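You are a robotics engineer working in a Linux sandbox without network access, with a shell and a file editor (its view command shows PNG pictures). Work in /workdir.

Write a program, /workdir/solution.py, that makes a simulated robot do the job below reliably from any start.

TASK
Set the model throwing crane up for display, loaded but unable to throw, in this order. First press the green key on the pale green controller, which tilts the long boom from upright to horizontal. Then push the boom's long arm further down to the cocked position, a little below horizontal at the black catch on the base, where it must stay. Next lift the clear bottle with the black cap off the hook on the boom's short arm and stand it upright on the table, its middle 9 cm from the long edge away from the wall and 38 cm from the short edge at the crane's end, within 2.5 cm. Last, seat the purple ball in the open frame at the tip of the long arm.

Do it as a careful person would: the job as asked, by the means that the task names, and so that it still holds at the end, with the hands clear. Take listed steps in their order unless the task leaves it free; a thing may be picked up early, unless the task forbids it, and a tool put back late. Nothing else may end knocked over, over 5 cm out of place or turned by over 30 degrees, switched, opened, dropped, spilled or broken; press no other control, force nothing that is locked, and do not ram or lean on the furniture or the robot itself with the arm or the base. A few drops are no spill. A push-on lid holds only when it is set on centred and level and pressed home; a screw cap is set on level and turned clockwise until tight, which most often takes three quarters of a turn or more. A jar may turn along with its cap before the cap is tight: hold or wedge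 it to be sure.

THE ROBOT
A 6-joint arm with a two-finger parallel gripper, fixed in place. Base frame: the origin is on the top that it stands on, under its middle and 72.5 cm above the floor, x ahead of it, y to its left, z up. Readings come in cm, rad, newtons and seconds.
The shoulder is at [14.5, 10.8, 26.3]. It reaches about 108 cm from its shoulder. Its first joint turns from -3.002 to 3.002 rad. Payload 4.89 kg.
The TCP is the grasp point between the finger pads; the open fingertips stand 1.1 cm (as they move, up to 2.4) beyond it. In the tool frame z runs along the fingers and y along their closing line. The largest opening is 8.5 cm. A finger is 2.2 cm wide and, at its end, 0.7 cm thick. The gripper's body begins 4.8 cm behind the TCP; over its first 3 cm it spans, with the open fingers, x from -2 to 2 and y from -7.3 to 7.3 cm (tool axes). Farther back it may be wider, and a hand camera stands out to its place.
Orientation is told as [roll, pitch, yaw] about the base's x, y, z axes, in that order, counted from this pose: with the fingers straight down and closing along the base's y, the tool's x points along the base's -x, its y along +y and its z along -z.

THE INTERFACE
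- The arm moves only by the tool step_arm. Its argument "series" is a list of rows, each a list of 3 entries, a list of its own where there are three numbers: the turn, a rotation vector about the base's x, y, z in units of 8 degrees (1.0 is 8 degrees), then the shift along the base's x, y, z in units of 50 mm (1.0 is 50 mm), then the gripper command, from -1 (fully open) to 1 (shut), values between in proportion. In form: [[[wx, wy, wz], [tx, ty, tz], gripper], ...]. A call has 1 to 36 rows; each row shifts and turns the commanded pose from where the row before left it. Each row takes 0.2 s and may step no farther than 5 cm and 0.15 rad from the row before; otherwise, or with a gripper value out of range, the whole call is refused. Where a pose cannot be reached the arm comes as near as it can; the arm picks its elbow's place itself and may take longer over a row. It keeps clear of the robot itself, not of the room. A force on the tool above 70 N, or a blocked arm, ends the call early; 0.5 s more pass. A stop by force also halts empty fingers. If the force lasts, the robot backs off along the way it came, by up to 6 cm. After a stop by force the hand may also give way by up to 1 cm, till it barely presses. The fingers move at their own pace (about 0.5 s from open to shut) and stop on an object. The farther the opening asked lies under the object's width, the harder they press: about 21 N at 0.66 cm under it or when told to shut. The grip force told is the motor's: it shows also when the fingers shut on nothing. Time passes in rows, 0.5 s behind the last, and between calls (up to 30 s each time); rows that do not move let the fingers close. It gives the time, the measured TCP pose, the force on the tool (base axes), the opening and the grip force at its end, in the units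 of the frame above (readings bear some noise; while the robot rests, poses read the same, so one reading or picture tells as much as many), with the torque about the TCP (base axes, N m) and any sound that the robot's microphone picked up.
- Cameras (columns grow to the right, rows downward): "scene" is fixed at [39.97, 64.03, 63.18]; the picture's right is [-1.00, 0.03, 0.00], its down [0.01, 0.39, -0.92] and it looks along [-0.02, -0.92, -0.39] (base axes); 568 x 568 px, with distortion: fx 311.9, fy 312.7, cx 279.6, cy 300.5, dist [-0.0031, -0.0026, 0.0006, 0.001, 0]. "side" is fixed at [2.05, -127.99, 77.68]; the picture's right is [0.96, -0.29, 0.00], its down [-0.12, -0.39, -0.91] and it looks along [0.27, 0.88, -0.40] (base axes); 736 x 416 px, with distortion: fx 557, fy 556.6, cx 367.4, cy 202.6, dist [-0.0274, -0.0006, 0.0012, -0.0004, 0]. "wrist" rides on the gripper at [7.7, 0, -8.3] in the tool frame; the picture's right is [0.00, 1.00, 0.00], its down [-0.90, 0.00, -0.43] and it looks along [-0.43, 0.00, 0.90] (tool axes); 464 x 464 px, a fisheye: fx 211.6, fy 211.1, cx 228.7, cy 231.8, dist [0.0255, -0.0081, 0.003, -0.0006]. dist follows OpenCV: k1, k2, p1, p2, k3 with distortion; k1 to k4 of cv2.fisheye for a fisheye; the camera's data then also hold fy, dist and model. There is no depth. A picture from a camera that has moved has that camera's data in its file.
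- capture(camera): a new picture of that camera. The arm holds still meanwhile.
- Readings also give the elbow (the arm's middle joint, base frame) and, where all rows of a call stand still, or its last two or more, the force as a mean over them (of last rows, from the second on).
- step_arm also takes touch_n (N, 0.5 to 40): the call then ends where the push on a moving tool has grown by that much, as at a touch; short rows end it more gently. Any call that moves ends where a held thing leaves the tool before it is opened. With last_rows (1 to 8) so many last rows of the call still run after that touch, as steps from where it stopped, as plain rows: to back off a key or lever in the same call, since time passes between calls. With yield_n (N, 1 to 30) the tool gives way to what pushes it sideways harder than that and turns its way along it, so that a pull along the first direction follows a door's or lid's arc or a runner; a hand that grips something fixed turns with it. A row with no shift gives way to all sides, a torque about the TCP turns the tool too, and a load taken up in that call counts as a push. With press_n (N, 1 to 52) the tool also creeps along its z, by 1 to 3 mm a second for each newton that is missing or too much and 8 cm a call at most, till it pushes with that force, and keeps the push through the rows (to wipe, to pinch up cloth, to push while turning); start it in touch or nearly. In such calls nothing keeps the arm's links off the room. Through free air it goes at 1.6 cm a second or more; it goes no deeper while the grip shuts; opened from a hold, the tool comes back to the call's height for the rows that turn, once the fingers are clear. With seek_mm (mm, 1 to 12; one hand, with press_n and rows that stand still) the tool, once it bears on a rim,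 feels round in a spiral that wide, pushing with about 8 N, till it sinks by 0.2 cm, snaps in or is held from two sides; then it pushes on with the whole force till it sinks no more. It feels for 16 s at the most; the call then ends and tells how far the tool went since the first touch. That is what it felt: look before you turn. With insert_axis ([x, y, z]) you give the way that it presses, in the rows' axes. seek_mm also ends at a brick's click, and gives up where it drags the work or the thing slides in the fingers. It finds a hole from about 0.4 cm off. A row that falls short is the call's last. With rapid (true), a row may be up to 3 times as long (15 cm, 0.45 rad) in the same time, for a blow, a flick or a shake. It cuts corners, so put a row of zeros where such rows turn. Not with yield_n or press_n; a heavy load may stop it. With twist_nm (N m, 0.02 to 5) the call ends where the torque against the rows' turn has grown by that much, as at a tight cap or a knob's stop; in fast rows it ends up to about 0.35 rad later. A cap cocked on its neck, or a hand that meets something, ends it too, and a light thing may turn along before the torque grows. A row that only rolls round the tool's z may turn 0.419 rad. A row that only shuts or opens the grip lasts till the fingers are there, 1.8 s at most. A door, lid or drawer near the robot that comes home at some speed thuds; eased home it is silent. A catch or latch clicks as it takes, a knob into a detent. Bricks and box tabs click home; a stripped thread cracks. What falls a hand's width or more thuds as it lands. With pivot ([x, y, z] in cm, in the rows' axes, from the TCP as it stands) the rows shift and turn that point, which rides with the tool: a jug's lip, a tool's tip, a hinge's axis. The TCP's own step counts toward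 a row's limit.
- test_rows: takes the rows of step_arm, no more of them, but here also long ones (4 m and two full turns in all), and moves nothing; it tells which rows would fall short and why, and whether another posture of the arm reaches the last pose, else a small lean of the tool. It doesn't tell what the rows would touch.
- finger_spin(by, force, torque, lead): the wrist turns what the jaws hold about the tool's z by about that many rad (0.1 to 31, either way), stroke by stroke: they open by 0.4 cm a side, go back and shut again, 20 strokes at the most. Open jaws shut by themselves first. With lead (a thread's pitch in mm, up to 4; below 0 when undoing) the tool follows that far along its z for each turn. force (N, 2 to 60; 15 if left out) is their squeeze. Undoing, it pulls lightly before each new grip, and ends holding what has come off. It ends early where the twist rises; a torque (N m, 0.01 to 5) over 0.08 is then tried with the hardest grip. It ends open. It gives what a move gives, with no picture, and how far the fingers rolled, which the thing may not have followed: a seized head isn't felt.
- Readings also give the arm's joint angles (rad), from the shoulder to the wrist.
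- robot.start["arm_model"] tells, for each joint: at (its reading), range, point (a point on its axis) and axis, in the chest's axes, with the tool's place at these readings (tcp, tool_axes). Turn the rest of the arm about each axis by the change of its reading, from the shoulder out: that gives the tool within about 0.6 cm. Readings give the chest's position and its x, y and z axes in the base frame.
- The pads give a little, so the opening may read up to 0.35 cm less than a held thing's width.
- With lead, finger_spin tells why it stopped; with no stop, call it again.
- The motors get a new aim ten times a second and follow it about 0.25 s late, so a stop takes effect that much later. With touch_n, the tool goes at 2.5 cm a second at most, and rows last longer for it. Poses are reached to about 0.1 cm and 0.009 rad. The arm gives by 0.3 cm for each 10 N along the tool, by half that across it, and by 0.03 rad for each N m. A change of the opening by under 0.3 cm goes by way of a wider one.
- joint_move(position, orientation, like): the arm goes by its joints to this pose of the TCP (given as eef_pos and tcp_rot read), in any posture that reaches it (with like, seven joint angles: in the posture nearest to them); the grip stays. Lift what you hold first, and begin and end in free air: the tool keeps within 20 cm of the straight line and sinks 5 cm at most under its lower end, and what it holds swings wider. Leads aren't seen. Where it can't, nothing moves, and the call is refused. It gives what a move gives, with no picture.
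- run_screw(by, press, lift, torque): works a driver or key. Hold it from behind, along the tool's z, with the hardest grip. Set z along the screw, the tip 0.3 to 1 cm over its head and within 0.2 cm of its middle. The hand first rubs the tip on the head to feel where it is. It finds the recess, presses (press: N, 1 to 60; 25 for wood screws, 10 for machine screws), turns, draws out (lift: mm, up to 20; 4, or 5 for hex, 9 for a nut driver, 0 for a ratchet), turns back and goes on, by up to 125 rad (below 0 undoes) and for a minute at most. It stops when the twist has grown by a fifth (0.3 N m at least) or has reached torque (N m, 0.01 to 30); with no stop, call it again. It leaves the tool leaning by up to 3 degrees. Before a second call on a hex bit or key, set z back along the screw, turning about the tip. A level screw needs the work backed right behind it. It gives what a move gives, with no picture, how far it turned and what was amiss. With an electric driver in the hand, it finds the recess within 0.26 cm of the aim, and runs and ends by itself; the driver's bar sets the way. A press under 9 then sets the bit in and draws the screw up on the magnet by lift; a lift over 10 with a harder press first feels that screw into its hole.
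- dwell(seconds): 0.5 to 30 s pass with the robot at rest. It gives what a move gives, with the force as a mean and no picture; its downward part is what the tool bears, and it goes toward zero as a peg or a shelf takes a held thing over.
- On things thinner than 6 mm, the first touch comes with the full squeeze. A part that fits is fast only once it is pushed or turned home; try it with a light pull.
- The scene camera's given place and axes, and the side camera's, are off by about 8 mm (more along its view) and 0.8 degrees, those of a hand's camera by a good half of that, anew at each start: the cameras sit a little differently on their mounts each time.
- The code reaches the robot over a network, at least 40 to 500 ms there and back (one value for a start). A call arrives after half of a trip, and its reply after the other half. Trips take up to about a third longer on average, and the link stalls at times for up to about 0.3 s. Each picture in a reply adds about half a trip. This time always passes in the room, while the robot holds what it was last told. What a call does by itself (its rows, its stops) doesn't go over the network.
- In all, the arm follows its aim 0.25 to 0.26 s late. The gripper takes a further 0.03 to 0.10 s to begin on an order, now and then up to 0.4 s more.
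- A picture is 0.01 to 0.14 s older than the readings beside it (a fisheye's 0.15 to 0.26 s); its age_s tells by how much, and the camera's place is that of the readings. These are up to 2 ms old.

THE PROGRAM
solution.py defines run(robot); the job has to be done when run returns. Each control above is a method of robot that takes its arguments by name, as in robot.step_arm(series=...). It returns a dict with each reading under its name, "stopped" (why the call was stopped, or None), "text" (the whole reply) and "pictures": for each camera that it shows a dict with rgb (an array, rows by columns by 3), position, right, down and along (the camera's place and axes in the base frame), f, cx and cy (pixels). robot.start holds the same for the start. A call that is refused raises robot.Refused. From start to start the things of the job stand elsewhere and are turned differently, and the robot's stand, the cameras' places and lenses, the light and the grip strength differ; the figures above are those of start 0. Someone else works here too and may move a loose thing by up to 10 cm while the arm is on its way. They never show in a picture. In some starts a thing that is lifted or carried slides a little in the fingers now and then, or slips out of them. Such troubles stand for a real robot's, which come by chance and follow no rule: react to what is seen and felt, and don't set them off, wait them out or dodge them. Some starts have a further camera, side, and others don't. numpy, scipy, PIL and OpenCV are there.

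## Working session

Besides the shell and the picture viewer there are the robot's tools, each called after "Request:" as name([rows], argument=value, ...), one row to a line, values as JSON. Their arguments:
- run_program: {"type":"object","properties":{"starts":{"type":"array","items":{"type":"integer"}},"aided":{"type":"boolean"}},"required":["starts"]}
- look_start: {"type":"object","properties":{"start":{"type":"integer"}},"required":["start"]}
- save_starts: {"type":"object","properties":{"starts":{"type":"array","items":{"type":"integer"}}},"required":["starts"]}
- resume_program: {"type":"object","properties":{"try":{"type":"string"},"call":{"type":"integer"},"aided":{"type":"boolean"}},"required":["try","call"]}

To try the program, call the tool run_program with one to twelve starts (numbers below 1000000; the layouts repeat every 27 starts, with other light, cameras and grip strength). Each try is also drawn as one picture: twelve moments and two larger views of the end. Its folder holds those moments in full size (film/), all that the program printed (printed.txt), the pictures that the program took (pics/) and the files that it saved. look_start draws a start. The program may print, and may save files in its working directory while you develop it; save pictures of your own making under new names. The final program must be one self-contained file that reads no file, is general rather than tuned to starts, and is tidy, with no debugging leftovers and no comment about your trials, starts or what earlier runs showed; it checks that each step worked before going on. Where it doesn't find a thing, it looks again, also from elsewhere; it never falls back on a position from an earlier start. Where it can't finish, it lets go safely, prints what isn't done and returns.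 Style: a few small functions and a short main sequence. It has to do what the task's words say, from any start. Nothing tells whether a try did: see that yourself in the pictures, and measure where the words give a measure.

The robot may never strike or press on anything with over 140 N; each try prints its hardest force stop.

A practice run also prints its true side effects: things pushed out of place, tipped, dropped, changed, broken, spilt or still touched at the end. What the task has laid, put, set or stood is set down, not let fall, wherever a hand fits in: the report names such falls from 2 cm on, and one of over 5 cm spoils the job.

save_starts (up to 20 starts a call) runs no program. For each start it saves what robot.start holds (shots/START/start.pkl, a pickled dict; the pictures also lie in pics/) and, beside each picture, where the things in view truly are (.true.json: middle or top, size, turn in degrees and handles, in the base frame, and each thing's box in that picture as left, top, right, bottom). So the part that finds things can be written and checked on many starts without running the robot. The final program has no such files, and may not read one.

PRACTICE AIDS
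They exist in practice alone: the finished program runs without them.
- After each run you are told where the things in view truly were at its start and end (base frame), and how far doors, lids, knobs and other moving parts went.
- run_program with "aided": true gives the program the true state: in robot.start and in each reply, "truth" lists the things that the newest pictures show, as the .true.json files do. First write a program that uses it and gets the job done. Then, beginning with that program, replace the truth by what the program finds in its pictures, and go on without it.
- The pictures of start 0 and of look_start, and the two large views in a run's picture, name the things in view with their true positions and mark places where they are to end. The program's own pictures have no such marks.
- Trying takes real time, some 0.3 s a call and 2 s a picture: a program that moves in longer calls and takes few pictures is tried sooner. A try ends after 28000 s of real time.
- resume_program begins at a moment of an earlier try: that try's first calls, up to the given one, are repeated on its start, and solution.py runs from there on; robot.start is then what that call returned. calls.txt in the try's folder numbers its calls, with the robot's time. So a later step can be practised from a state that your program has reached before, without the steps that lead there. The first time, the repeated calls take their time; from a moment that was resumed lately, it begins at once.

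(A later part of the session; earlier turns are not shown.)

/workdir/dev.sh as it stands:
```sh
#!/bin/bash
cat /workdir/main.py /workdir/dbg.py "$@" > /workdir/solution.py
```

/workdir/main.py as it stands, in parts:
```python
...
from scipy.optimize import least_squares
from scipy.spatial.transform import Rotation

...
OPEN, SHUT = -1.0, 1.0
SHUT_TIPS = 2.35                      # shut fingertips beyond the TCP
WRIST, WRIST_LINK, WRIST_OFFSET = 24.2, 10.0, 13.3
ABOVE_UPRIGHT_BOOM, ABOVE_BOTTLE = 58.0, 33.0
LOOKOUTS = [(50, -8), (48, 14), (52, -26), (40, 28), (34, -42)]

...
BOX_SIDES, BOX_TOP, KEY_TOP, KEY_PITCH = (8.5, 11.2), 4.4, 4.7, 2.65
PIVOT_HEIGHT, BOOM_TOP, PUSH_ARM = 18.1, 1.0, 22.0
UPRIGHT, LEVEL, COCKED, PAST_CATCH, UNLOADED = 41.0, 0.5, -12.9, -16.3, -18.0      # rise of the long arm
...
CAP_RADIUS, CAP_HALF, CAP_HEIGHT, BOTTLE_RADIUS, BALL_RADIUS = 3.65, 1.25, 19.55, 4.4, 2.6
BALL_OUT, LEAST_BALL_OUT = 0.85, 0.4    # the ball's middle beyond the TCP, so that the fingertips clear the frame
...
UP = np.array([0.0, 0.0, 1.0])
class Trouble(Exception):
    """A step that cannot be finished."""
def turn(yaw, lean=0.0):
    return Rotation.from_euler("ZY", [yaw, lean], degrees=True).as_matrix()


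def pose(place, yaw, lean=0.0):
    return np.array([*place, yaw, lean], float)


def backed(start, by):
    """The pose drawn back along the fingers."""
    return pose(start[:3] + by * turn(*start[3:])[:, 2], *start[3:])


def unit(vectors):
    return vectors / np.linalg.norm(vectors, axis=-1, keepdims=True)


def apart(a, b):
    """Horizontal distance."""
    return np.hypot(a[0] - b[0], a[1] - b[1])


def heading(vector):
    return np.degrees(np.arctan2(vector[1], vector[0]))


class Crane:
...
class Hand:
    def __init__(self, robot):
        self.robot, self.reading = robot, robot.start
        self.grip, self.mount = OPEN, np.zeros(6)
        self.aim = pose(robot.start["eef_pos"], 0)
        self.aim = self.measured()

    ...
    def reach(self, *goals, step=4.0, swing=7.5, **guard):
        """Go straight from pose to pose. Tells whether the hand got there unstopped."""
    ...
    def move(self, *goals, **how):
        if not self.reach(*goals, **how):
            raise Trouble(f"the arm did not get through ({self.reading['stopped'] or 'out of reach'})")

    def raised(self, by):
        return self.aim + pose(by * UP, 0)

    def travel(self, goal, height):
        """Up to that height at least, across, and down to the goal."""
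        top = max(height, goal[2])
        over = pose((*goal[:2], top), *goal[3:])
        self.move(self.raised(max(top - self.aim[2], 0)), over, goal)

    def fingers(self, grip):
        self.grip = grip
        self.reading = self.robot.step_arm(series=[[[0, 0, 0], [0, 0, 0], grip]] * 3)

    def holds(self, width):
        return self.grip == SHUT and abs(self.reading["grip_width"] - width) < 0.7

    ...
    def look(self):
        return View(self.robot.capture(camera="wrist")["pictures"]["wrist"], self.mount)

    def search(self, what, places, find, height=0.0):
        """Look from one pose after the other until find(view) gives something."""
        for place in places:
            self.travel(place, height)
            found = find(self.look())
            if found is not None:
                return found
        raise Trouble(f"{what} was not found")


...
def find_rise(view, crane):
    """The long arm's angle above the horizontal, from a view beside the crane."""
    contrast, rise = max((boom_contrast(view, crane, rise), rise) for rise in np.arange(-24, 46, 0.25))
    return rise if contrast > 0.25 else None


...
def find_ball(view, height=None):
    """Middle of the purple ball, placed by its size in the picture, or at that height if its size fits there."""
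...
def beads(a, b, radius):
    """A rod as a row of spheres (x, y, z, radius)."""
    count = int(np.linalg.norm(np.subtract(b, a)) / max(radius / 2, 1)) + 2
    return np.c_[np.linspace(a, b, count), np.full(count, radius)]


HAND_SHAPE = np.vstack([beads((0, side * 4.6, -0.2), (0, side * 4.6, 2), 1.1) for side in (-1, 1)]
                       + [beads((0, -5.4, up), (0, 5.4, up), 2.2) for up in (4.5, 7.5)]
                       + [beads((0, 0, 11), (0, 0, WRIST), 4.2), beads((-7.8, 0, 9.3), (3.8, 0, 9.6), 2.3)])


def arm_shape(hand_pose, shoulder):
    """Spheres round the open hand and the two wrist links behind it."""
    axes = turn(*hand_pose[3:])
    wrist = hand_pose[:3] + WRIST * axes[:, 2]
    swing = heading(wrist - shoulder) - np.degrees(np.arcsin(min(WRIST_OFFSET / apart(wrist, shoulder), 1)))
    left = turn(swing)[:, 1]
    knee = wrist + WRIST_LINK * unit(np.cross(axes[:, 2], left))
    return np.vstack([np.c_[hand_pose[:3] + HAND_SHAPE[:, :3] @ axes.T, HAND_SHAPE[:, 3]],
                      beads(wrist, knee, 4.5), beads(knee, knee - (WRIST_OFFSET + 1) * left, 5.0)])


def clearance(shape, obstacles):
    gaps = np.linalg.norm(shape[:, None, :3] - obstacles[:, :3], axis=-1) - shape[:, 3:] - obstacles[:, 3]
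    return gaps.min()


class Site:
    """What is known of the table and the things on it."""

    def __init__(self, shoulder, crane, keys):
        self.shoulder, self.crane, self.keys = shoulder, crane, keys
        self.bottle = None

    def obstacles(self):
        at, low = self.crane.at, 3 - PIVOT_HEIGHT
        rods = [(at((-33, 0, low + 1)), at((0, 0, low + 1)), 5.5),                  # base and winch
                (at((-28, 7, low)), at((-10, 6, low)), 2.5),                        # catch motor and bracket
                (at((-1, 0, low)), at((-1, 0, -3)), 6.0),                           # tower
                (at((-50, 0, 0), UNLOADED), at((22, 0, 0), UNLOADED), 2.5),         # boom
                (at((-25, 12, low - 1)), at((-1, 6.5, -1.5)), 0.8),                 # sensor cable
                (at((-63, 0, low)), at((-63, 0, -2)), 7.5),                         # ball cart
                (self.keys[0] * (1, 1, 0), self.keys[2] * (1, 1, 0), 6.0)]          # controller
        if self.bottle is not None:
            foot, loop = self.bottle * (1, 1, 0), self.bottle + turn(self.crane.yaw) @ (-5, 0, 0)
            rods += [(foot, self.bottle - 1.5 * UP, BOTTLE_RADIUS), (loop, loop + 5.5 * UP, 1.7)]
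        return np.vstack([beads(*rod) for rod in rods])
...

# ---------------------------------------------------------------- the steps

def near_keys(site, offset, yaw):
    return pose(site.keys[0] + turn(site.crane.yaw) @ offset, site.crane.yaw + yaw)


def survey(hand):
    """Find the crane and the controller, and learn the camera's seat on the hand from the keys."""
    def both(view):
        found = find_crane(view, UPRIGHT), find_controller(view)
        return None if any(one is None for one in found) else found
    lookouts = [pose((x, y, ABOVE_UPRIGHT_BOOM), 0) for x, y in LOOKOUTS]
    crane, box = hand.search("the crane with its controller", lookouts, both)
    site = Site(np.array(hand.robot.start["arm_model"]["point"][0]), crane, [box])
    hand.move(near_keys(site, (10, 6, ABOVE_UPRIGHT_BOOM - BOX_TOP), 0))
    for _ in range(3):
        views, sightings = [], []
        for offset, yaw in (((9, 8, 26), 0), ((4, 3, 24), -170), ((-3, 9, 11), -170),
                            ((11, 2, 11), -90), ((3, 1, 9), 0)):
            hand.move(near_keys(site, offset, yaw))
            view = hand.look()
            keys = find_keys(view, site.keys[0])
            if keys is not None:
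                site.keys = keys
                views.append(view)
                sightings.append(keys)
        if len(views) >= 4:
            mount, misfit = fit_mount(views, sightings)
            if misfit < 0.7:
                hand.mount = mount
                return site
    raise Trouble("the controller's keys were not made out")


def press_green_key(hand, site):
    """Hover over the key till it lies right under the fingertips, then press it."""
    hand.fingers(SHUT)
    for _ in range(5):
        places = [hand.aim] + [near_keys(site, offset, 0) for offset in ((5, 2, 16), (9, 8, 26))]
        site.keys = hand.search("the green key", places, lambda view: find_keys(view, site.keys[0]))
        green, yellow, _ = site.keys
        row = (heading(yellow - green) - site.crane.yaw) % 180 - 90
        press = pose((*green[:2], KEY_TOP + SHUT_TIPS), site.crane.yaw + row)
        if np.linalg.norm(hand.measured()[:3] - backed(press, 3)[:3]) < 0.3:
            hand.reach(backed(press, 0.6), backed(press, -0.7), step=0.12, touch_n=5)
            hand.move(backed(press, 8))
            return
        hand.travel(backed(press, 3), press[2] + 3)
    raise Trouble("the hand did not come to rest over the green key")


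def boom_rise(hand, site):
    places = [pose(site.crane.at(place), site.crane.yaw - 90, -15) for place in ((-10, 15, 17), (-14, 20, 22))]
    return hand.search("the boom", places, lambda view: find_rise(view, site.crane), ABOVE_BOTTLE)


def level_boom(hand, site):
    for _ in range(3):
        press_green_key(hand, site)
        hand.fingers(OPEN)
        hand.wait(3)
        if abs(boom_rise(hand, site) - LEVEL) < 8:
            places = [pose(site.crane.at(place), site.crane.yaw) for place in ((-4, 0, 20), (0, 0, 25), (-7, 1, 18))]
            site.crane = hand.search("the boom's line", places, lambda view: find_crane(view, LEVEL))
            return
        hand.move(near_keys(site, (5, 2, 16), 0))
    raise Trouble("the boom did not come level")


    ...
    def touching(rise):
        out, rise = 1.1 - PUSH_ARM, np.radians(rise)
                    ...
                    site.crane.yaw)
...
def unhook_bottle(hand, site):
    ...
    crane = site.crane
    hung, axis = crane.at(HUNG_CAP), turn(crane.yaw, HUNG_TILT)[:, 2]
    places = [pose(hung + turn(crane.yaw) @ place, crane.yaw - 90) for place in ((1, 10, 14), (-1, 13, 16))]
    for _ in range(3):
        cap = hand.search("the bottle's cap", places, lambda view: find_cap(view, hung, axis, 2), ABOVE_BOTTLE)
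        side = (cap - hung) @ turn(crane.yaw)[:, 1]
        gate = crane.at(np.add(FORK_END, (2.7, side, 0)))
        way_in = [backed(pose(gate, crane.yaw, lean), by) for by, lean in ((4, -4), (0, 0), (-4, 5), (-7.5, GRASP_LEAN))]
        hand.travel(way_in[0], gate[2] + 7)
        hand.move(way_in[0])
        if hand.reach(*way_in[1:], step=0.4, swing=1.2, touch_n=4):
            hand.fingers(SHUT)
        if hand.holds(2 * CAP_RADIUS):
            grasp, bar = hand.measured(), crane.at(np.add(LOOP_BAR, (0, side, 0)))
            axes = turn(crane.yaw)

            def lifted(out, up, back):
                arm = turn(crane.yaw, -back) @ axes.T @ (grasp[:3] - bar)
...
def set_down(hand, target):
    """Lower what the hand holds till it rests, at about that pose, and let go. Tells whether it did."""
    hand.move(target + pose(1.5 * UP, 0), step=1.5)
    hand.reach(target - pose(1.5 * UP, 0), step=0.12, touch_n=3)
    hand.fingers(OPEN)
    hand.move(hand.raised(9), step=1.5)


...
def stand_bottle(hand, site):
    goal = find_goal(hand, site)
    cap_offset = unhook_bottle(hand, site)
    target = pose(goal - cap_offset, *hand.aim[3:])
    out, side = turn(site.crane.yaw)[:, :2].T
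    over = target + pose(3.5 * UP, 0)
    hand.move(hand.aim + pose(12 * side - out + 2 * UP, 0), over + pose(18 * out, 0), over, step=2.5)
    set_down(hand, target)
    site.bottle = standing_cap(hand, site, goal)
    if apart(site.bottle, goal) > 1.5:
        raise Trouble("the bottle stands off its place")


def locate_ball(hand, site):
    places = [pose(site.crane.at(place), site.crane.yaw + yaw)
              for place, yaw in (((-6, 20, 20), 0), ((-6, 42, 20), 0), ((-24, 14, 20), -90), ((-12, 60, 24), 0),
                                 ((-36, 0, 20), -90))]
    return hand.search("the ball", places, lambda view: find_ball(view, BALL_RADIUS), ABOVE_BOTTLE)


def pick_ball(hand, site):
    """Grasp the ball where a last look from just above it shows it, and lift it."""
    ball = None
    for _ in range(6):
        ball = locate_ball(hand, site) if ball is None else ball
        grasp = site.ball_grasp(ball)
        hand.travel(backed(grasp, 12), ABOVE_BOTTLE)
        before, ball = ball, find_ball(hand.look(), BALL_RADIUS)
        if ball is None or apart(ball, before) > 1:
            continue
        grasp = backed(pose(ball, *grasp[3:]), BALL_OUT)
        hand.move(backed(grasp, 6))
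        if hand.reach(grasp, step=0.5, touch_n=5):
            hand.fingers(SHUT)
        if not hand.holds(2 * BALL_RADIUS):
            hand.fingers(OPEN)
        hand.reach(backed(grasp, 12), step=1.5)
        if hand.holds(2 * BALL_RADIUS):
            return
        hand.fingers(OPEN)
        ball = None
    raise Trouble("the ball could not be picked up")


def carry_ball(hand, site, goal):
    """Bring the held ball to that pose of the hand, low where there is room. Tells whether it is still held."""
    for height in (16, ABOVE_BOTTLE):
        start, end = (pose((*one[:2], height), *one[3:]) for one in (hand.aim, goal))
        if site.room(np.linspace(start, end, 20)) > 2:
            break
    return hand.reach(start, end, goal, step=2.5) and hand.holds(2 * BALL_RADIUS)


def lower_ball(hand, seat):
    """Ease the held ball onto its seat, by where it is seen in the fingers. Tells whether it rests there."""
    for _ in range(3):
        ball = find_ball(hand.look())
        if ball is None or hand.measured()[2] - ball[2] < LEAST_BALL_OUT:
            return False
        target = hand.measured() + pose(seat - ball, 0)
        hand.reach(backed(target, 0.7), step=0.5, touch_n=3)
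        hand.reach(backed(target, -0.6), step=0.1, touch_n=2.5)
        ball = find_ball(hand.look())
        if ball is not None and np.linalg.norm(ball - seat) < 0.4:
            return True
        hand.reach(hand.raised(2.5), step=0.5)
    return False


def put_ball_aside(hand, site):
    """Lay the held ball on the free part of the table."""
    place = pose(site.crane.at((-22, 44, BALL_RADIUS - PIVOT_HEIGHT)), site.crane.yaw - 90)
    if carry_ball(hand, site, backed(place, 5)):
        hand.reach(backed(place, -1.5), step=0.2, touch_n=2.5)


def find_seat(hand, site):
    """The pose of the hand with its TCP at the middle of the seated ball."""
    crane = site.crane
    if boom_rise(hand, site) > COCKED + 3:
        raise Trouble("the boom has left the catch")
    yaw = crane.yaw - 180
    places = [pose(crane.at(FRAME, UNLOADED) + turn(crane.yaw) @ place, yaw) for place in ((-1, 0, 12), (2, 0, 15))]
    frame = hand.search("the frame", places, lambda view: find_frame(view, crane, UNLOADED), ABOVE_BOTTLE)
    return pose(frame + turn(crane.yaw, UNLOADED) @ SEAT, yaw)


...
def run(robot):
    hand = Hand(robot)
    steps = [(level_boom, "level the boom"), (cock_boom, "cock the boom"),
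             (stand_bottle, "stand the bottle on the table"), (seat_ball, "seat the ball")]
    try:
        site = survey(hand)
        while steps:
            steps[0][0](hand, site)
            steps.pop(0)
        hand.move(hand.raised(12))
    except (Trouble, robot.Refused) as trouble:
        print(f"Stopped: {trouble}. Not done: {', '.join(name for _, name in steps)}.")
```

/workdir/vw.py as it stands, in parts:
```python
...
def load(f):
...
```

View /workdir/start0/pics/000_side.png

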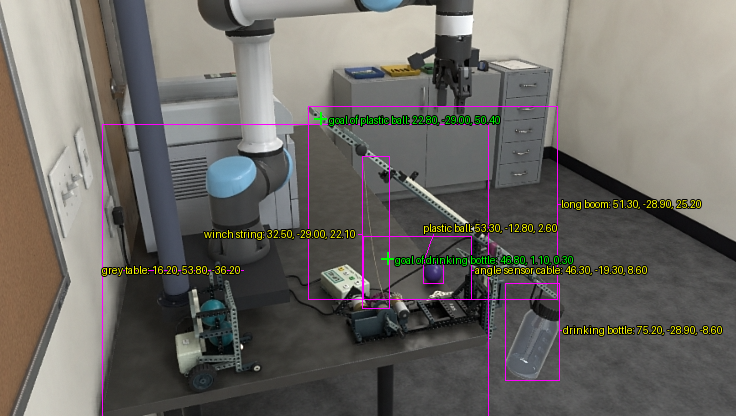

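```bash
cd /workdir && cp main.py main_v1.py && python - <<'EOF'
s=open('main.py').read()
# ---- constants
s=s.replace('''WRIST, WRIST_LINK, WRIST_OFFSET = 24.2, 10.0, 13.3
ABOVE_UPRIGHT_BOOM, ABOVE_BOTTLE = 58.0, 33.0
''','''UPPER_ARM, FOREARM, WRIST, WRIST_LINK, WRIST_OFFSET = 42.5, 39.2, 24.2, 10.0, 13.3
BACK_LIMIT = -18.0                    # the robot stands at a wall: no part of the arm goes behind this x
ABOVE_ALL = 58.0
''')
s=s.replace("ABOVE_UPRIGHT_BOOM","ABOVE_ALL")
# ---- hand
s=s.replace('''    def __init__(self, robot):
        self.robot, self.reading = robot, robot.start
''','''    def __init__(self, robot, site):
        self.robot, self.site, self.reading = robot, site, robot.start
''')
s=s.replace('''    def travel(self, goal, height):
        """Up to that height at least, across, and down to the goal."""
        top = max(height, goal[2])
        over = pose((*goal[:2], top), *goal[3:])
        self.move(self.raised(max(top - self.aim[2], 0)), over, goal)
''','''    def travel(self, goal):
        self.move(*self.site.route(self.aim, goal))
''')
s=s.replace("def search(self, what, places, find, height=0.0):","def search(self, what, places, find):")
s=s.replace("self.travel(place, height)","self.travel(place)")
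s=s.replace(", ABOVE_BOTTLE)",")")
s=s.replace("hand.travel(backed(press, 3), press[2] + 3)","hand.move(backed(press, 4), backed(press, 3))")
s=s.replace("hand.travel(way_in[0], gate[2] + 7)\n        hand.move(way_in[0])","hand.travel(backed(way_in[0], 2))\n        hand.move(way_in[0])")
s=s.replace("hand.travel(backed(touching(LEVEL), 1.5))","hand.travel(backed(touching(LEVEL), 6))\n        hand.move(backed(touching(LEVEL), 1.5))")
a=s.index('HAND_SHAPE = '); b=s.index('# ---------------------------------------------------------------- the steps')
s=s[:a]+'''HAND_SHAPE = np.vstack([beads((0, side * 4.6, -0.2), (0, side * 4.6, 2), 1.1) for side in (-1, 1)]
                       + [beads((0, -5.4, up), (0, 5.4, up), 2.2) for up in (4.5, 7.5)]
                       + [beads((0, 0, 11), (0, 0, WRIST), 4.2), beads((-7.8, 0, 9.3), (3.8, 0, 9.6), 2.3),
                          [(0, 0, -BALL_OUT, BALL_RADIUS)]])


def arm_shape(hand_pose, shoulder):
    """Spheres round the open hand, the wrist's links and the elbow, and the roll of the last joint."""
    axes = turn(*hand_pose[3:])
    wrist = hand_pose[:3] + WRIST * axes[:, 2]
    swing = heading(wrist - shoulder) - np.degrees(np.arcsin(min(WRIST_OFFSET / apart(wrist, shoulder), 1)))
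    ahead, left, _ = turn(swing).T
    knee = wrist + WRIST_LINK * unit(np.cross(axes[:, 2], left))
    far, high = (knee - shoulder) @ ahead, (knee - shoulder) @ UP
    span = np.hypot(far, high)
    slope = np.arctan2(high, far) + np.arccos(min((UPPER_ARM ** 2 + span ** 2 - FOREARM ** 2) / (2 * UPPER_ARM * span), 1))
    elbow = shoulder + UPPER_ARM * (np.cos(slope) * ahead + np.sin(slope) * UP)
    spheres = [np.c_[hand_pose[:3] + HAND_SHAPE[:, :3] @ axes.T, HAND_SHAPE[:, 3]], beads(wrist, knee, 4.5),
               beads(knee, knee - (WRIST_OFFSET + 1) * left, 5.0), beads(elbow, elbow + 16 * left, 6.5)]
    return np.vstack(spheres), swing - hand_pose[3]


class Site:
    """What is known of the table and the things on it, and the ways between them."""

    def __init__(self, start):
        self.shoulder = np.add(start["chest position"], start["arm_model"]["point"][0])
        self.crane = self.keys = self.bottle = None
        self.rise = UPRIGHT

    def obstacles(self):
        rods = [(self.shoulder * (1, 1, 0), self.shoulder, 7.5)]
        if self.crane is not None:
            at, low = self.crane.at, 3 - PIVOT_HEIGHT
            rods += [(at((-33, 0, low + 1)), at((0, 0, low + 1)), 5.5),                 # base and winch
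                     (at((-28, 7, low)), at((-10, 6, low)), 2.5),                       # catch motor and bracket
                     (at((-1, 0, low)), at((-1, 0, -3)), 6.0),                          # tower
                     (at((-50, 0, 0), self.rise), at((22, 0, 0), self.rise), 2.5),      # boom
                     (at((-37, 0, 0), self.rise), at((-23, 0, low)), 1.0),              # winch string
                     (at((-25, 12, low - 1)), at((-1, 6.5, -1.5)), 0.8),                # sensor cable
                     (at((-63, 0, low)), at((-63, 0, -2)), 7.5),                        # ball cart
                     (self.keys[0] * (1, 1, 0), self.keys[-1] * (1, 1, 0), 6.0)]        # controller
        if self.bottle is not None:
            foot, loop = self.bottle * (1, 1, 0), self.bottle + turn(self.crane.yaw) @ (-5, 0, 0)
            rods += [(foot, self.bottle - 1.5 * UP, BOTTLE_RADIUS), (loop, loop + 5.5 * UP, 1.7)]
        return np.vstack([beads(*rod) for rod in rods])

    def room(self, hand_pose, obstacles):
        """The least gap between the arm and the things or the wall. The last joint's stop counts as one too."""
        shape, roll = arm_shape(hand_pose, self.shoulder)
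        gaps = cdist(shape[:, :3], obstacles[:, :3]) - shape[:, 3:] - obstacles[:, 3]
        return min(gaps.min(), (shape[:, 0] - shape[:, 3]).min() - BACK_LIMIT, (172 - abs(roll)) / 4)

    def route(self, start, goal):
        """The poses that lead to the goal by a short way with room to spare."""
        def length(way):
            return np.linalg.norm(np.diff(way[:, :3], axis=0), axis=1).sum()
        ways, outward = [], unit((start + goal)[:2] / 2 - self.shoulder[:2])
        for first, last, bulge in product(*[(0, 18, 26, 34, 42, ABOVE_ALL)] * 2, (0, 12, -8)):
            a, b = (pose((*end[:2], max(end[2], height)), *end[3:]) for end, height in ((start, first), (goal, last)))
            ways.append([start, a, (a + b) / 2 + pose((*bulge * outward, 0), 0), b, goal])
        obstacles, best, least = self.obstacles(), None, np.inf
        for way in sorted(np.unique(ways, axis=0), key=length):
            if length(way) > least:
                break
            poses = np.vstack([np.linspace(a, b, int(np.abs(b - a) @ (1, 1, 1, 0.15, 0.3) / 3) + 1, endpoint=False)
                               for a, b in zip(way, way[1:]) if (a != b).any()] + [goal])
            rooms = np.array([self.room(one, obstacles) for one in poses])
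            cost = length(way) + (np.maximum(5 - rooms, 0) ** 2).sum()
            if cost < least and rooms.min() >= min(rooms[0] - 0.5, 0):
                best, least = way, cost
        if best is None:
            raise Trouble("there is no free way for the arm")
        return best[1:]

    def ball_grasp(self, ball):
        """The grasp of the ball that leaves the arm the most room, as upright as may be."""
        def worth(grasp):
            room = min(self.room(backed(grasp, by), obstacles) for by in (0, 4, 8, 12))
            return min(room, 2.5) - 0.02 * abs(grasp[4]) - 0.002 * abs(grasp[3] + 90)
        obstacles = self.obstacles()
        grasp = max((backed(pose(ball, yaw, lean), BALL_OUT)
                     for yaw, lean in product(range(-240, 151, 15), range(-30, 31, 10))), key=worth)
        if self.room(grasp, obstacles) < 0:
            raise Trouble("there is no room to grasp the ball")
        return grasp


'''+s[b:]
s=s.replace("from scipy.spatial.transform import Rotation","from scipy.spatial.distance import cdist\nfrom scipy.spatial.transform import Rotation")
s=s.replace("def survey(hand):","def survey(hand, site):")
s=s.replace('''    crane, box = hand.search("the crane with its controller", lookouts, both)
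    site = Site(np.array(hand.robot.start["arm_model"]["point"][0]), crane, [box])
    hand.move(near_keys(site, (10, 6, ABOVE_ALL - BOX_TOP), 0))
''','''    hand.move(hand.raised(max(ABOVE_ALL - hand.aim[2], 0)))
    site.crane, *site.keys = hand.search("the crane with its controller", lookouts, both)
''')
s=s.replace("            hand.move(near_keys(site, offset, yaw))\n            view","            hand.travel(near_keys(site, offset, yaw))\n            view")
s=s.replace("                hand.mount = mount\n                return site","                hand.mount = mount\n                return")
s=s.replace('''    return hand.search("the boom", places, lambda view: find_rise(view, site.crane))''','''    site.rise = hand.search("the boom", places, lambda view: find_rise(view, site.crane))
    return site.rise''')
s=s.replace("        hand.move(near_keys(site, (5, 2, 16), 0))\n    raise","        hand.travel(near_keys(site, (5, 2, 16), 0))\n    raise")
s=s.replace('''    over = target + pose(3.5 * UP, 0)
    hand.move(hand.aim + pose(12 * side - out + 2 * UP, 0), over + pose(18 * out, 0), over, step=2.5)
''','''    site.rise = UNLOADED
    hand.move(hand.aim + pose(12 * side - 2 * out + 2 * UP, 0), target + pose(16 * out + 7 * UP, 0),
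              target + pose(7 * UP, 0), step=2.5)
''')
s=s.replace('''    hand.move(target + pose(1.5 * UP, 0), step=1.5)
    hand.reach(target - pose(1.5 * UP, 0), step=0.12, touch_n=3)''','''    hand.move(target + pose(3 * UP, 0), step=1.5)
    hand.reach(target - pose(1.5 * UP, 0), step=0.15, touch_n=3)''')
a=s.index('def locate_ball('); b=s.index('def lower_ball(')
s=s[:a]+'''def locate_ball(hand, site):
    places = [pose(site.crane.at(place), site.crane.yaw + yaw)
              for place, yaw in (((-6, 20, 20), 0), ((-6, 42, 20), 0), ((-24, 12, 20), -90), ((-36, 0, 20), -90))]
    return hand.search("the ball", places, lambda view: find_ball(view, BALL_RADIUS))


def pick_ball(hand, site):
    """Grasp the ball where a last look from just above it shows it, and lift it. Returns the grasp."""
    ball = None
    for _ in range(6):
        ball = locate_ball(hand, site) if ball is None else ball
        grasp = site.ball_grasp(ball)
        hand.travel(backed(grasp, 12))
        before, ball = ball, find_ball(hand.look(), BALL_RADIUS)
        if ball is None or apart(ball, before) > 1:
            continue
        grasp = backed(pose(ball, *grasp[3:]), BALL_OUT)
        hand.move(backed(grasp, 6))
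        if hand.reach(grasp, step=0.5, touch_n=5):
            hand.fingers(SHUT)
        if not hand.holds(2 * BALL_RADIUS):
            hand.fingers(OPEN)
        hand.reach(backed(grasp, 12), step=1.5)
        if hand.holds(2 * BALL_RADIUS):
            return grasp
        hand.fingers(OPEN)
        ball = None
    raise Trouble("the ball could not be picked up")


def carry_ball(hand, site, goal):
    """Bring the held ball to that pose of the hand. Tells whether it is still held."""
    arrived = hand.reach(*site.route(hand.aim, backed(goal, 5)), goal, step=2.5)
    if hand.holds(2 * BALL_RADIUS) and not arrived:
        raise Trouble("the arm did not get through with the ball")
    return hand.holds(2 * BALL_RADIUS)


'''+s[b:]
a=s.index('def put_ball_aside('); b=s.index('def find_seat(')
s=s[:a]+'''def lay_ball(hand, site, grasp):
    """Lay the held ball on the table, with the hand at that grasp."""
    if carry_ball(hand, site, backed(grasp, 4)):
        hand.reach(backed(grasp, -2), step=0.2, touch_n=2.5)


'''+s[b:]
s=s.replace('''        pick_ball(hand, site)
        seated =''','''        grasp = pick_ball(hand, site)
        seated =''')
s=s.replace("put_ball_aside(hand, site)","lay_ball(hand, site, grasp)")
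s=s.replace('''        hand.move(hand.raised(9), step=1.5)
        ball = find_ball''','''        hand.move(backed(hand.aim, 9), step=1.5)
        ball = find_ball''')
s=s.replace('''    hand = Hand(robot)
''','''    site = Site(robot.start)
    hand = Hand(robot, site)
''').replace("site = survey(hand)","survey(hand, site)")
open('main.py','w').write(s)
EOF
grep -n "ABOVE_BOTTLE" main.py; cat > t11.py <<'EOF'
from main import *
import pickle,time
np.set_printoptions(precision=1,suppress=True,linewidth=200)
st=pickle.load(open('shots/0/start.pkl','rb'))
for dx in (0,5):
    s=Site(st); s.crane=Crane(np.array([59.4+dx,-28.9,18.1]),0); s.keys=np.array([[31.7+dx,-12.3,4.6],[30.3+dx,-7.2,4.6],[27.7+dx,-10,4.4]]); s.rise=-18; s.bottle=np.array([47.25+dx,0.8,19.55])
    print(s.shoulder, arm_shape(pose((30.45,-6.18,32.9),-133),s.shoulder)[0][-6])
    O=s.obstacles(); look=pose(s.crane.at((-6,20,20)),0); seat=pose((11.9+dx,-29,14),-180)
    for b in((53.3,-12.8),(48,11),(41,-8),(45,-13),(48,-8),(33,0),(38,3),(35,15),(40,24),(54,-3),(54,5),(42,-18),(7.5,-26.6),(5.6,-30.8),(22,-18)):
        t=time.time()
        try:
            g=s.ball_grasp(np.array([b[0]+dx,b[1],2.6])); t1=time.time()-t; t=time.time(); out=[]
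            for a,c in((look,backed(g,12)),(backed(g,12),seat),(seat,look)):
                r=s.route(a,c); W=np.vstack([a,r]); out.append('%s %.1f'%(r[:,2].round(),min(s.room(p,O) for u,v in zip(W,W[1:]) for p in np.linspace(u,v,20))))
            print(dx,b,g[3:],'room %.1f'%min(s.room(backed(g,k),O) for k in(0,4,8,12)),*out,'t %.1f %.1f'%(t1,time.time()-t))
        except Trouble as e: print(dx,b,e)
EOF
python t11.py
```

```text
[ 5.8  0.  26.3] [-13.4  19.7  58.7   6.5]
0 (53.3, -12.8) [-150.  -10.] room 2.8 [38. 32. 26. 15.] 3.1 [26. 20. 14. 14.] 3.1 [14. 26. 38. 38.] 4.1 t 0.1 0.2
0 (48, 11) [-45. -30.] room 2.2 [38. 32. 26. 14.] 6.0 [34. 30. 26. 14.] 1.7 [14. 26. 38. 38.] 4.1 t 0.1 1.1
0 (41, -8) [ 15. -10.] room 2.0 [38. 32. 26. 15.] 3.2 [15. 17. 18. 14.] 3.2 [14. 26. 38. 38.] 4.1 t 0.1 0.2
0 (45, -13) [60.  0.] room 1.6 [38. 27. 15. 15.] 4.6 [15. 17. 18. 14.] 4.1 [14. 26. 38. 38.] 4.1 t 0.1 0.1
0 (48, -8) [-45.  30.] room 1.0 [38. 26. 14. 14.] 2.3 [18. 16. 14. 14.] 2.3 [14. 26. 38. 38.] 4.1 t 0.1 0.2
0 (33, 0) [-90.  20.] room 2.6 [38. 36. 34. 15.] 3.7 [15. 16. 18. 14.] 3.9 [14. 26. 38. 38.] 4.1 t 0.1 0.2
0 (38, 3) there is no free way for the arm
0 (35, 15) there is no free way for the arm
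0 (40, 24) [-90.   0.] room 3.9 [38. 32. 26. 15.] 4.9 [58. 58. 58. 14.] 2.4 [14. 26. 38. 38.] 4.1 t 0.1 1.0
0 (54, -3) [-180.  -20.] room 0.8 [38. 26. 15. 15.] 1.9 [15. 24. 34. 14.] 1.9 [14. 26. 38. 38.] 4.1 t 0.1 0.8
0 (54, 5) [-135.  -20.] room 1.0 [38. 32. 26. 15.] 5.0 [34. 26. 18. 14.] 4.1 [14. 26. 38. 38.] 4.1 t 0.1 0.3
0 (42, -18) there is no room to grasp the ball
0 (7.5, -26.6) there is no room to grasp the ball
0 (5.6, -30.8) there is no room to grasp the ball
0 (22, -18) [-105.   10.] room 1.2 [38. 27. 15. 15.] 6.5 [15. 15. 14. 14.] 4.1 [14. 26. 38. 38.] 4.1 t 0.1 0.1
[ 5.8  0.  26.3] [-13.4  19.7  58.7   6.5]
5 (53.3, -12.8) [-150.  -10.] room 2.8 [38. 32. 26. 15.] 3.1 [26. 20. 14. 14.] 3.1 [14. 26. 38. 38.] 4.1 t 0.1 0.2
5 (48, 11) [-45. -20.] room 2.1 [38. 36. 34. 15.] 6.0 [42. 30. 18. 14.] 4.1 [14. 26. 38. 38.] 4.1 t 0.1 0.6
5 (41, -8) [ 15. -10.] room 2.0 [38. 36. 34. 15.] 3.2 [15. 15. 14. 14.] 3.2 [14. 26. 38. 38.] 4.1 t 0.1 0.2
5 (45, -13) [60.  0.] room 1.6 [38. 27. 15. 15.] 4.6 [15. 15. 14. 14.] 4.1 [14. 26. 38. 38.] 4.1 t 0.1 0.1
5 (48, -8) [135. -20.] room 1.6 [38. 26. 15. 15.] 1.8 [15. 16. 18. 14.] 1.8 [14. 26. 38. 38.] 4.1 t 0.1 0.4
5 (33, 0) [-105.   10.] room 3.0 [38. 32. 26. 15.] 2.6 [15. 15. 14. 14.] 3.1 [14. 26. 38. 38.] 4.1 t 0.1 0.2
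5 (38, 3) [-30. -20.] room 2.5 [38. 26. 15. 15.] 1.2 [15. 16. 18. 14.] 3.5 [14. 26. 38. 38.] 4.1 t 0.1 0.5
5 (35, 15) [-90.   0.] room 8.7 [38. 32. 26. 15.] 4.3 [15. 15. 14. 14.] 2.7 [14. 26. 38. 38.] 4.1 t 0.1 0.6
5 (40, 24) [-90.   0.] room 4.4 [38. 32. 26. 15.] 4.9 [15. 15. 14. 14.] 3.0 [14. 26. 38. 38.] 4.1 t 0.1 0.6
5 (54, -3) [-180.  -20.] room 0.8 [38. 26. 15. 15.] 1.6 [15. 20. 26. 14.] 1.6 [14. 26. 38. 38.] 4.1 t 0.1 0.9
5 (54, 5) [-135.  -20.] room 1.0 [38. 32. 26. 15.] 5.0 [34. 26. 18. 14.] 4.1 [14. 26. 38. 38.] 4.1 t 0.1 0.3
5 (42, -18) there is no room to grasp the ball
5 (7.5, -26.6) there is no room to grasp the ball
5 (5.6, -30.8) there is no room to grasp the ball
5 (22, -18) [-105.    0.] room 1.6 [38. 27. 15. 15.] 7.2 [15. 15. 14. 14.] 4.1 [14. 26. 38. 38.] 4.1 t 0.1 0.1
```

```bash
cd /workdir && python - <<'EOF'
s=open('main.py').read()
s=s.replace('''beads((-7.8, 0, 9.3), (3.8, 0, 9.6), 2.3),
                          [(0, 0, -BALL_OUT, BALL_RADIUS)]])''','''beads((-7.8, 0, 9.3), (3.8, 0, 9.6), 2.3)])''')
s=s.replace('''    def room(self, hand_pose, obstacles):
        """The least gap between the arm and the things or the wall. The last joint's stop counts as one too."""
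        shape, roll = arm_shape(hand_pose, self.shoulder)
''','''    def room(self, hand_pose, obstacles, load=0.0):
        """The least gap from the arm, with a load of that radius, to the things, the wall or the last joint's stop."""
        shape, roll = arm_shape(hand_pose, self.shoulder)
        shape = np.vstack([shape, (*backed(hand_pose, -BALL_OUT)[:3], load)])
''')
a=s.index('    def route(self'); b=s.index('    def ball_grasp(')
s=s[:a]+'''    def route(self, start, goal, load=0.0):
        """The poses that lead to the goal by a short way with room to spare."""
        def detours(end, heights, pushes):
            outward = unit((end[:3] - self.shoulder) * (1, 1, 0))
            return [end + pose(push * outward + max(height - end[2], 0) * UP, 0) for height in heights for push in pushes]

        def length(way):
            return np.linalg.norm(np.diff(way[:, :3], axis=0), axis=1).sum()
        ways = [[start, a, middle, b, goal]
                for a, b in product(*(detours(end, (0, 18, 26, 34, ABOVE_ALL), (0, 12)) for end in (start, goal)))
                for middle in detours((a + b) / 2, [0], (0, 12, -8))]
        obstacles, best, least = self.obstacles(), None, np.inf
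        for way in sorted(np.unique(ways, axis=0), key=length):
            if length(way) > least:
                break
            poses = np.vstack([np.linspace(a, b, int(np.ceil(np.abs(b - a) @ (1, 1, 1, 0.15, 0.3) / 3)), endpoint=False)
                               for a, b in zip(way, way[1:])] + [goal])
            rooms = np.array([self.room(one, obstacles, load) for one in poses])
            cost = length(way) + (np.maximum(5 - rooms, 0) ** 2).sum()
            if cost < least and rooms.min() >= min(rooms[0] - 0.5, 0):
                best, least = way, cost
        if best is None:
            raise Trouble("there is no free way for the arm")
        return best[1:]

'''+s[b:]
s=s.replace("site.route(hand.aim, backed(goal, 5)), goal","site.route(hand.aim, backed(goal, 5), BALL_RADIUS), goal")
open('main.py','w').write(s)
EOF
python t11.py
```

```text
[ 5.8  0.  26.3] [-13.4  19.7  58.7   6.5]
0 (53.3, -12.8) [-150.  -10.] room 2.8 [38. 32. 26. 15.] 3.1 [26. 20. 14. 14.] 3.1 [14. 26. 38. 38.] 4.1 t 0.1 0.2
0 (48, 11) [-45. -30.] room 2.2 [38. 32. 26. 14.] 7.7 [34. 34. 34. 14.] 3.9 [14. 26. 38. 38.] 4.1 t 0.1 2.0
0 (41, -8) [ 30. -10.] room 2.4 [38. 32. 26. 15.] 4.0 [18. 16. 14. 14.] 4.1 [14. 26. 38. 38.] 4.1 t 0.2 0.1
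0 (45, -13) [60.  0.] room 1.6 [38. 27. 15. 15.] 4.6 [18. 16. 14. 14.] 4.1 [14. 26. 38. 38.] 4.1 t 0.2 0.1
0 (48, -8) [-45.  30.] room 1.0 [38. 26. 14. 14.] 2.3 [18. 16. 14. 14.] 2.3 [14. 26. 38. 38.] 4.1 t 0.2 0.2
0 (33, 0) [-90.  20.] room 2.6 [38. 36. 34. 15.] 3.7 [15. 16. 18. 14.] 3.9 [14. 26. 38. 38.] 4.1 t 0.2 0.2
0 (38, 3) [-60. -20.] room 1.7 [38. 36. 34. 15.] 3.5 [34. 30. 26. 14.] 3.5 [14. 26. 38. 38.] 4.1 t 0.2 1.8
0 (35, 15) [-90.   0.] room 7.5 [38. 32. 26. 15.] 5.1 [34. 30. 26. 14.] 3.5 [14. 26. 38. 38.] 4.1 t 0.2 1.9
0 (40, 24) [-90.   0.] room 3.9 [38. 32. 26. 15.] 4.9 [34. 34. 34. 14.] 4.1 [14. 26. 38. 38.] 4.1 t 0.2 2.3
0 (54, -3) [135. -30.] room 2.5 [38. 26. 14. 14.] 2.5 [18. 18. 18. 14.] 2.5 [14. 26. 38. 38.] 4.1 t 0.1 1.1
0 (54, 5) [-135.  -30.] room 2.6 [38. 32. 26. 14.] 7.5 [34. 26. 18. 14.] 4.1 [14. 26. 38. 38.] 4.1 t 0.2 0.7
0 (42, -18) there is no room to grasp the ball
0 (7.5, -26.6) [-210.  -20.] room 0.6 [38. 26. 15. 15.] 4.6 [15. 14. 14. 14.] 4.1 [14. 26. 38. 38.] 4.1 t 0.1 0.1
0 (5.6, -30.8) [-195.  -30.] room 0.7 [38. 26. 14. 14.] 6.5 [14. 14. 14. 14.] 4.1 [14. 26. 38. 38.] 4.1 t 0.1 0.1
0 (22, -18) [-105.   10.] room 1.2 [38. 27. 15. 15.] 6.8 [15. 15. 14. 14.] 4.1 [14. 26. 38. 38.] 4.1 t 0.1 0.1
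[ 5.8  0.  26.3] [-13.4  19.7  58.7   6.5]
5 (53.3, -12.8) [-150.  -10.] room 2.8 [38. 32. 26. 15.] 3.1 [26. 20. 14. 14.] 3.1 [14. 26. 38. 38.] 4.1 t 0.1 0.2
5 (48, 11) [-45. -20.] room 2.1 [38. 36. 34. 15.] 6.0 [34. 30. 26. 14.] 4.1 [14. 26. 38. 38.] 4.1 t 0.1 1.0
5 (41, -8) [ 30. -10.] room 2.4 [38. 32. 26. 15.] 4.0 [15. 15. 14. 14.] 4.1 [14. 26. 38. 38.] 4.1 t 0.1 0.1
5 (45, -13) [60.  0.] room 1.6 [38. 27. 15. 15.] 4.6 [15. 15. 14. 14.] 4.1 [14. 26. 38. 38.] 4.1 t 0.1 0.1
5 (48, -8) [135. -20.] room 1.6 [38. 26. 15. 15.] 1.8 [15. 16. 18. 14.] 1.8 [14. 26. 38. 38.] 4.1 t 0.1 0.8
5 (33, 0) [-105.   10.] room 3.0 [38. 32. 26. 15.] 2.6 [15. 15. 14. 14.] 3.1 [14. 26. 38. 38.] 4.1 t 0.1 0.3
5 (38, 3) [-30. -20.] room 2.5 [58. 38. 18. 15.] 2.1 [15. 16. 18. 14.] 3.5 [14. 26. 38. 38.] 4.1 t 0.1 1.3
5 (35, 15) [-90.   0.] room 8.7 [38. 32. 26. 15.] 3.9 [15. 17. 18. 14.] 2.2 [14. 26. 38. 38.] 4.1 t 0.1 1.2
5 (40, 24) [-90.   0.] room 4.4 [38. 32. 26. 15.] 4.9 [15. 15. 14. 14.] 3.0 [14. 26. 38. 38.] 4.1 t 0.1 1.2
5 (54, -3) [135. -30.] room 2.7 [38. 26. 14. 14.] 3.0 [18. 18. 18. 14.] 3.0 [14. 26. 38. 38.] 4.1 t 0.1 0.6
5 (54, 5) [-135.  -30.] room 2.6 [38. 32. 26. 14.] 7.5 [34. 26. 18. 14.] 4.1 [14. 26. 38. 38.] 4.1 t 0.1 0.7
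5 (42, -18) there is no room to grasp the ball
5 (7.5, -26.6) [-210.  -20.] room 0.6 [38. 26. 15. 15.] 4.6 [15. 14. 14. 14.] 4.1 [14. 26. 38. 38.] 4.1 t 0.1 0.1
5 (5.6, -30.8) there is no room to grasp the ball
5 (22, -18) [-105.    0.] room 2.0 [38. 27. 15. 15.] 7.2 [15. 15. 14. 14.] 4.1 [14. 26. 38. 38.] 4.1 t 0.1 0.1
```

```bash
cd /workdir && cat > dbg.py <<'EOF'


# ---- development logging (not part of the final program)
import pickle as _pk, time as _tm
_LOG=open('log.txt','w',buffering=1)
def _p(*a): print(*a,file=_LOG)
def _fmt(v):
    if isinstance(v,Crane): return 'Crane(%s, %.2f)'%(np.round(v.pivot,2),v.yaw)
    if isinstance(v,(tuple,list)): return '('+', '.join(_fmt(x) for x in v)+')'
    if isinstance(v,np.ndarray): return str(np.round(v,2).tolist())
    if isinstance(v,(float,np.floating)): return '%.2f'%v
    return str(v)
def _wrap(name):
    f=globals()[name]
    def g(*a,**k):
        r=f(*a,**k); _p('  %s -> %s'%(name,_fmt(r))); return r
    globals()[name]=g
for _n in ('find_controller','find_keys','fit_mount','find_crane','find_rise','best_shift','find_cap','find_frame','find_edge','find_ball','find_goal','lower_ball','unhook_bottle','pick_ball','set_down'):
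    if _n in globals(): _wrap(_n)
class _Rob:
    def __init__(s,r): s.r=r; s.start=r.start; s.Refused=r.Refused; s.n=0
    def __getattr__(s,name):
        def call(**k):
            r=getattr(s.r,name)(**k); s.n+=1
            if name=='capture':
                _p(s.n,'capture')
                for t in r.get('truth',[]):
                    if t['name']=='drinking bottle' or (t['name']=='plastic ball' and t['centre'][0]>5): _p('     TRUE',t['name'],t['centre'],t.get('tilt'))
            elif 'eef_pos' in r:
                _p(s.n,name,len(k.get('series',[])),k.get('touch_n',''),'t',r['time'],r['eef_pos'],np.round(np.degrees(r['tcp_rot'])).astype(int).tolist(),'F',r['ft_force'],'w',r['grip_width'],'STOP '+r['stopped'][11:].replace('the force on the tool changed by as much as was asked','touch').split('; the commanded')[0] if r['stopped'] else '',[l[:160] for l in r['text'].split('\n') if 'heard' in l or 'out of reach' in l] or '')
            else: _p(s.n,name,r['text'][:300])
            return r
        return call
_look=Hand.look
def _look2(self):
    v=_look(self); _pk.dump(dict(pic=v.picture,mount=self.mount),open('v%03d.pkl'%self.robot.n,'wb')); return v
Hand.look=_look2
_run=run
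def run(robot): _run(_Rob(robot))
EOF
./dev.sh
```

```text
(no output)
```

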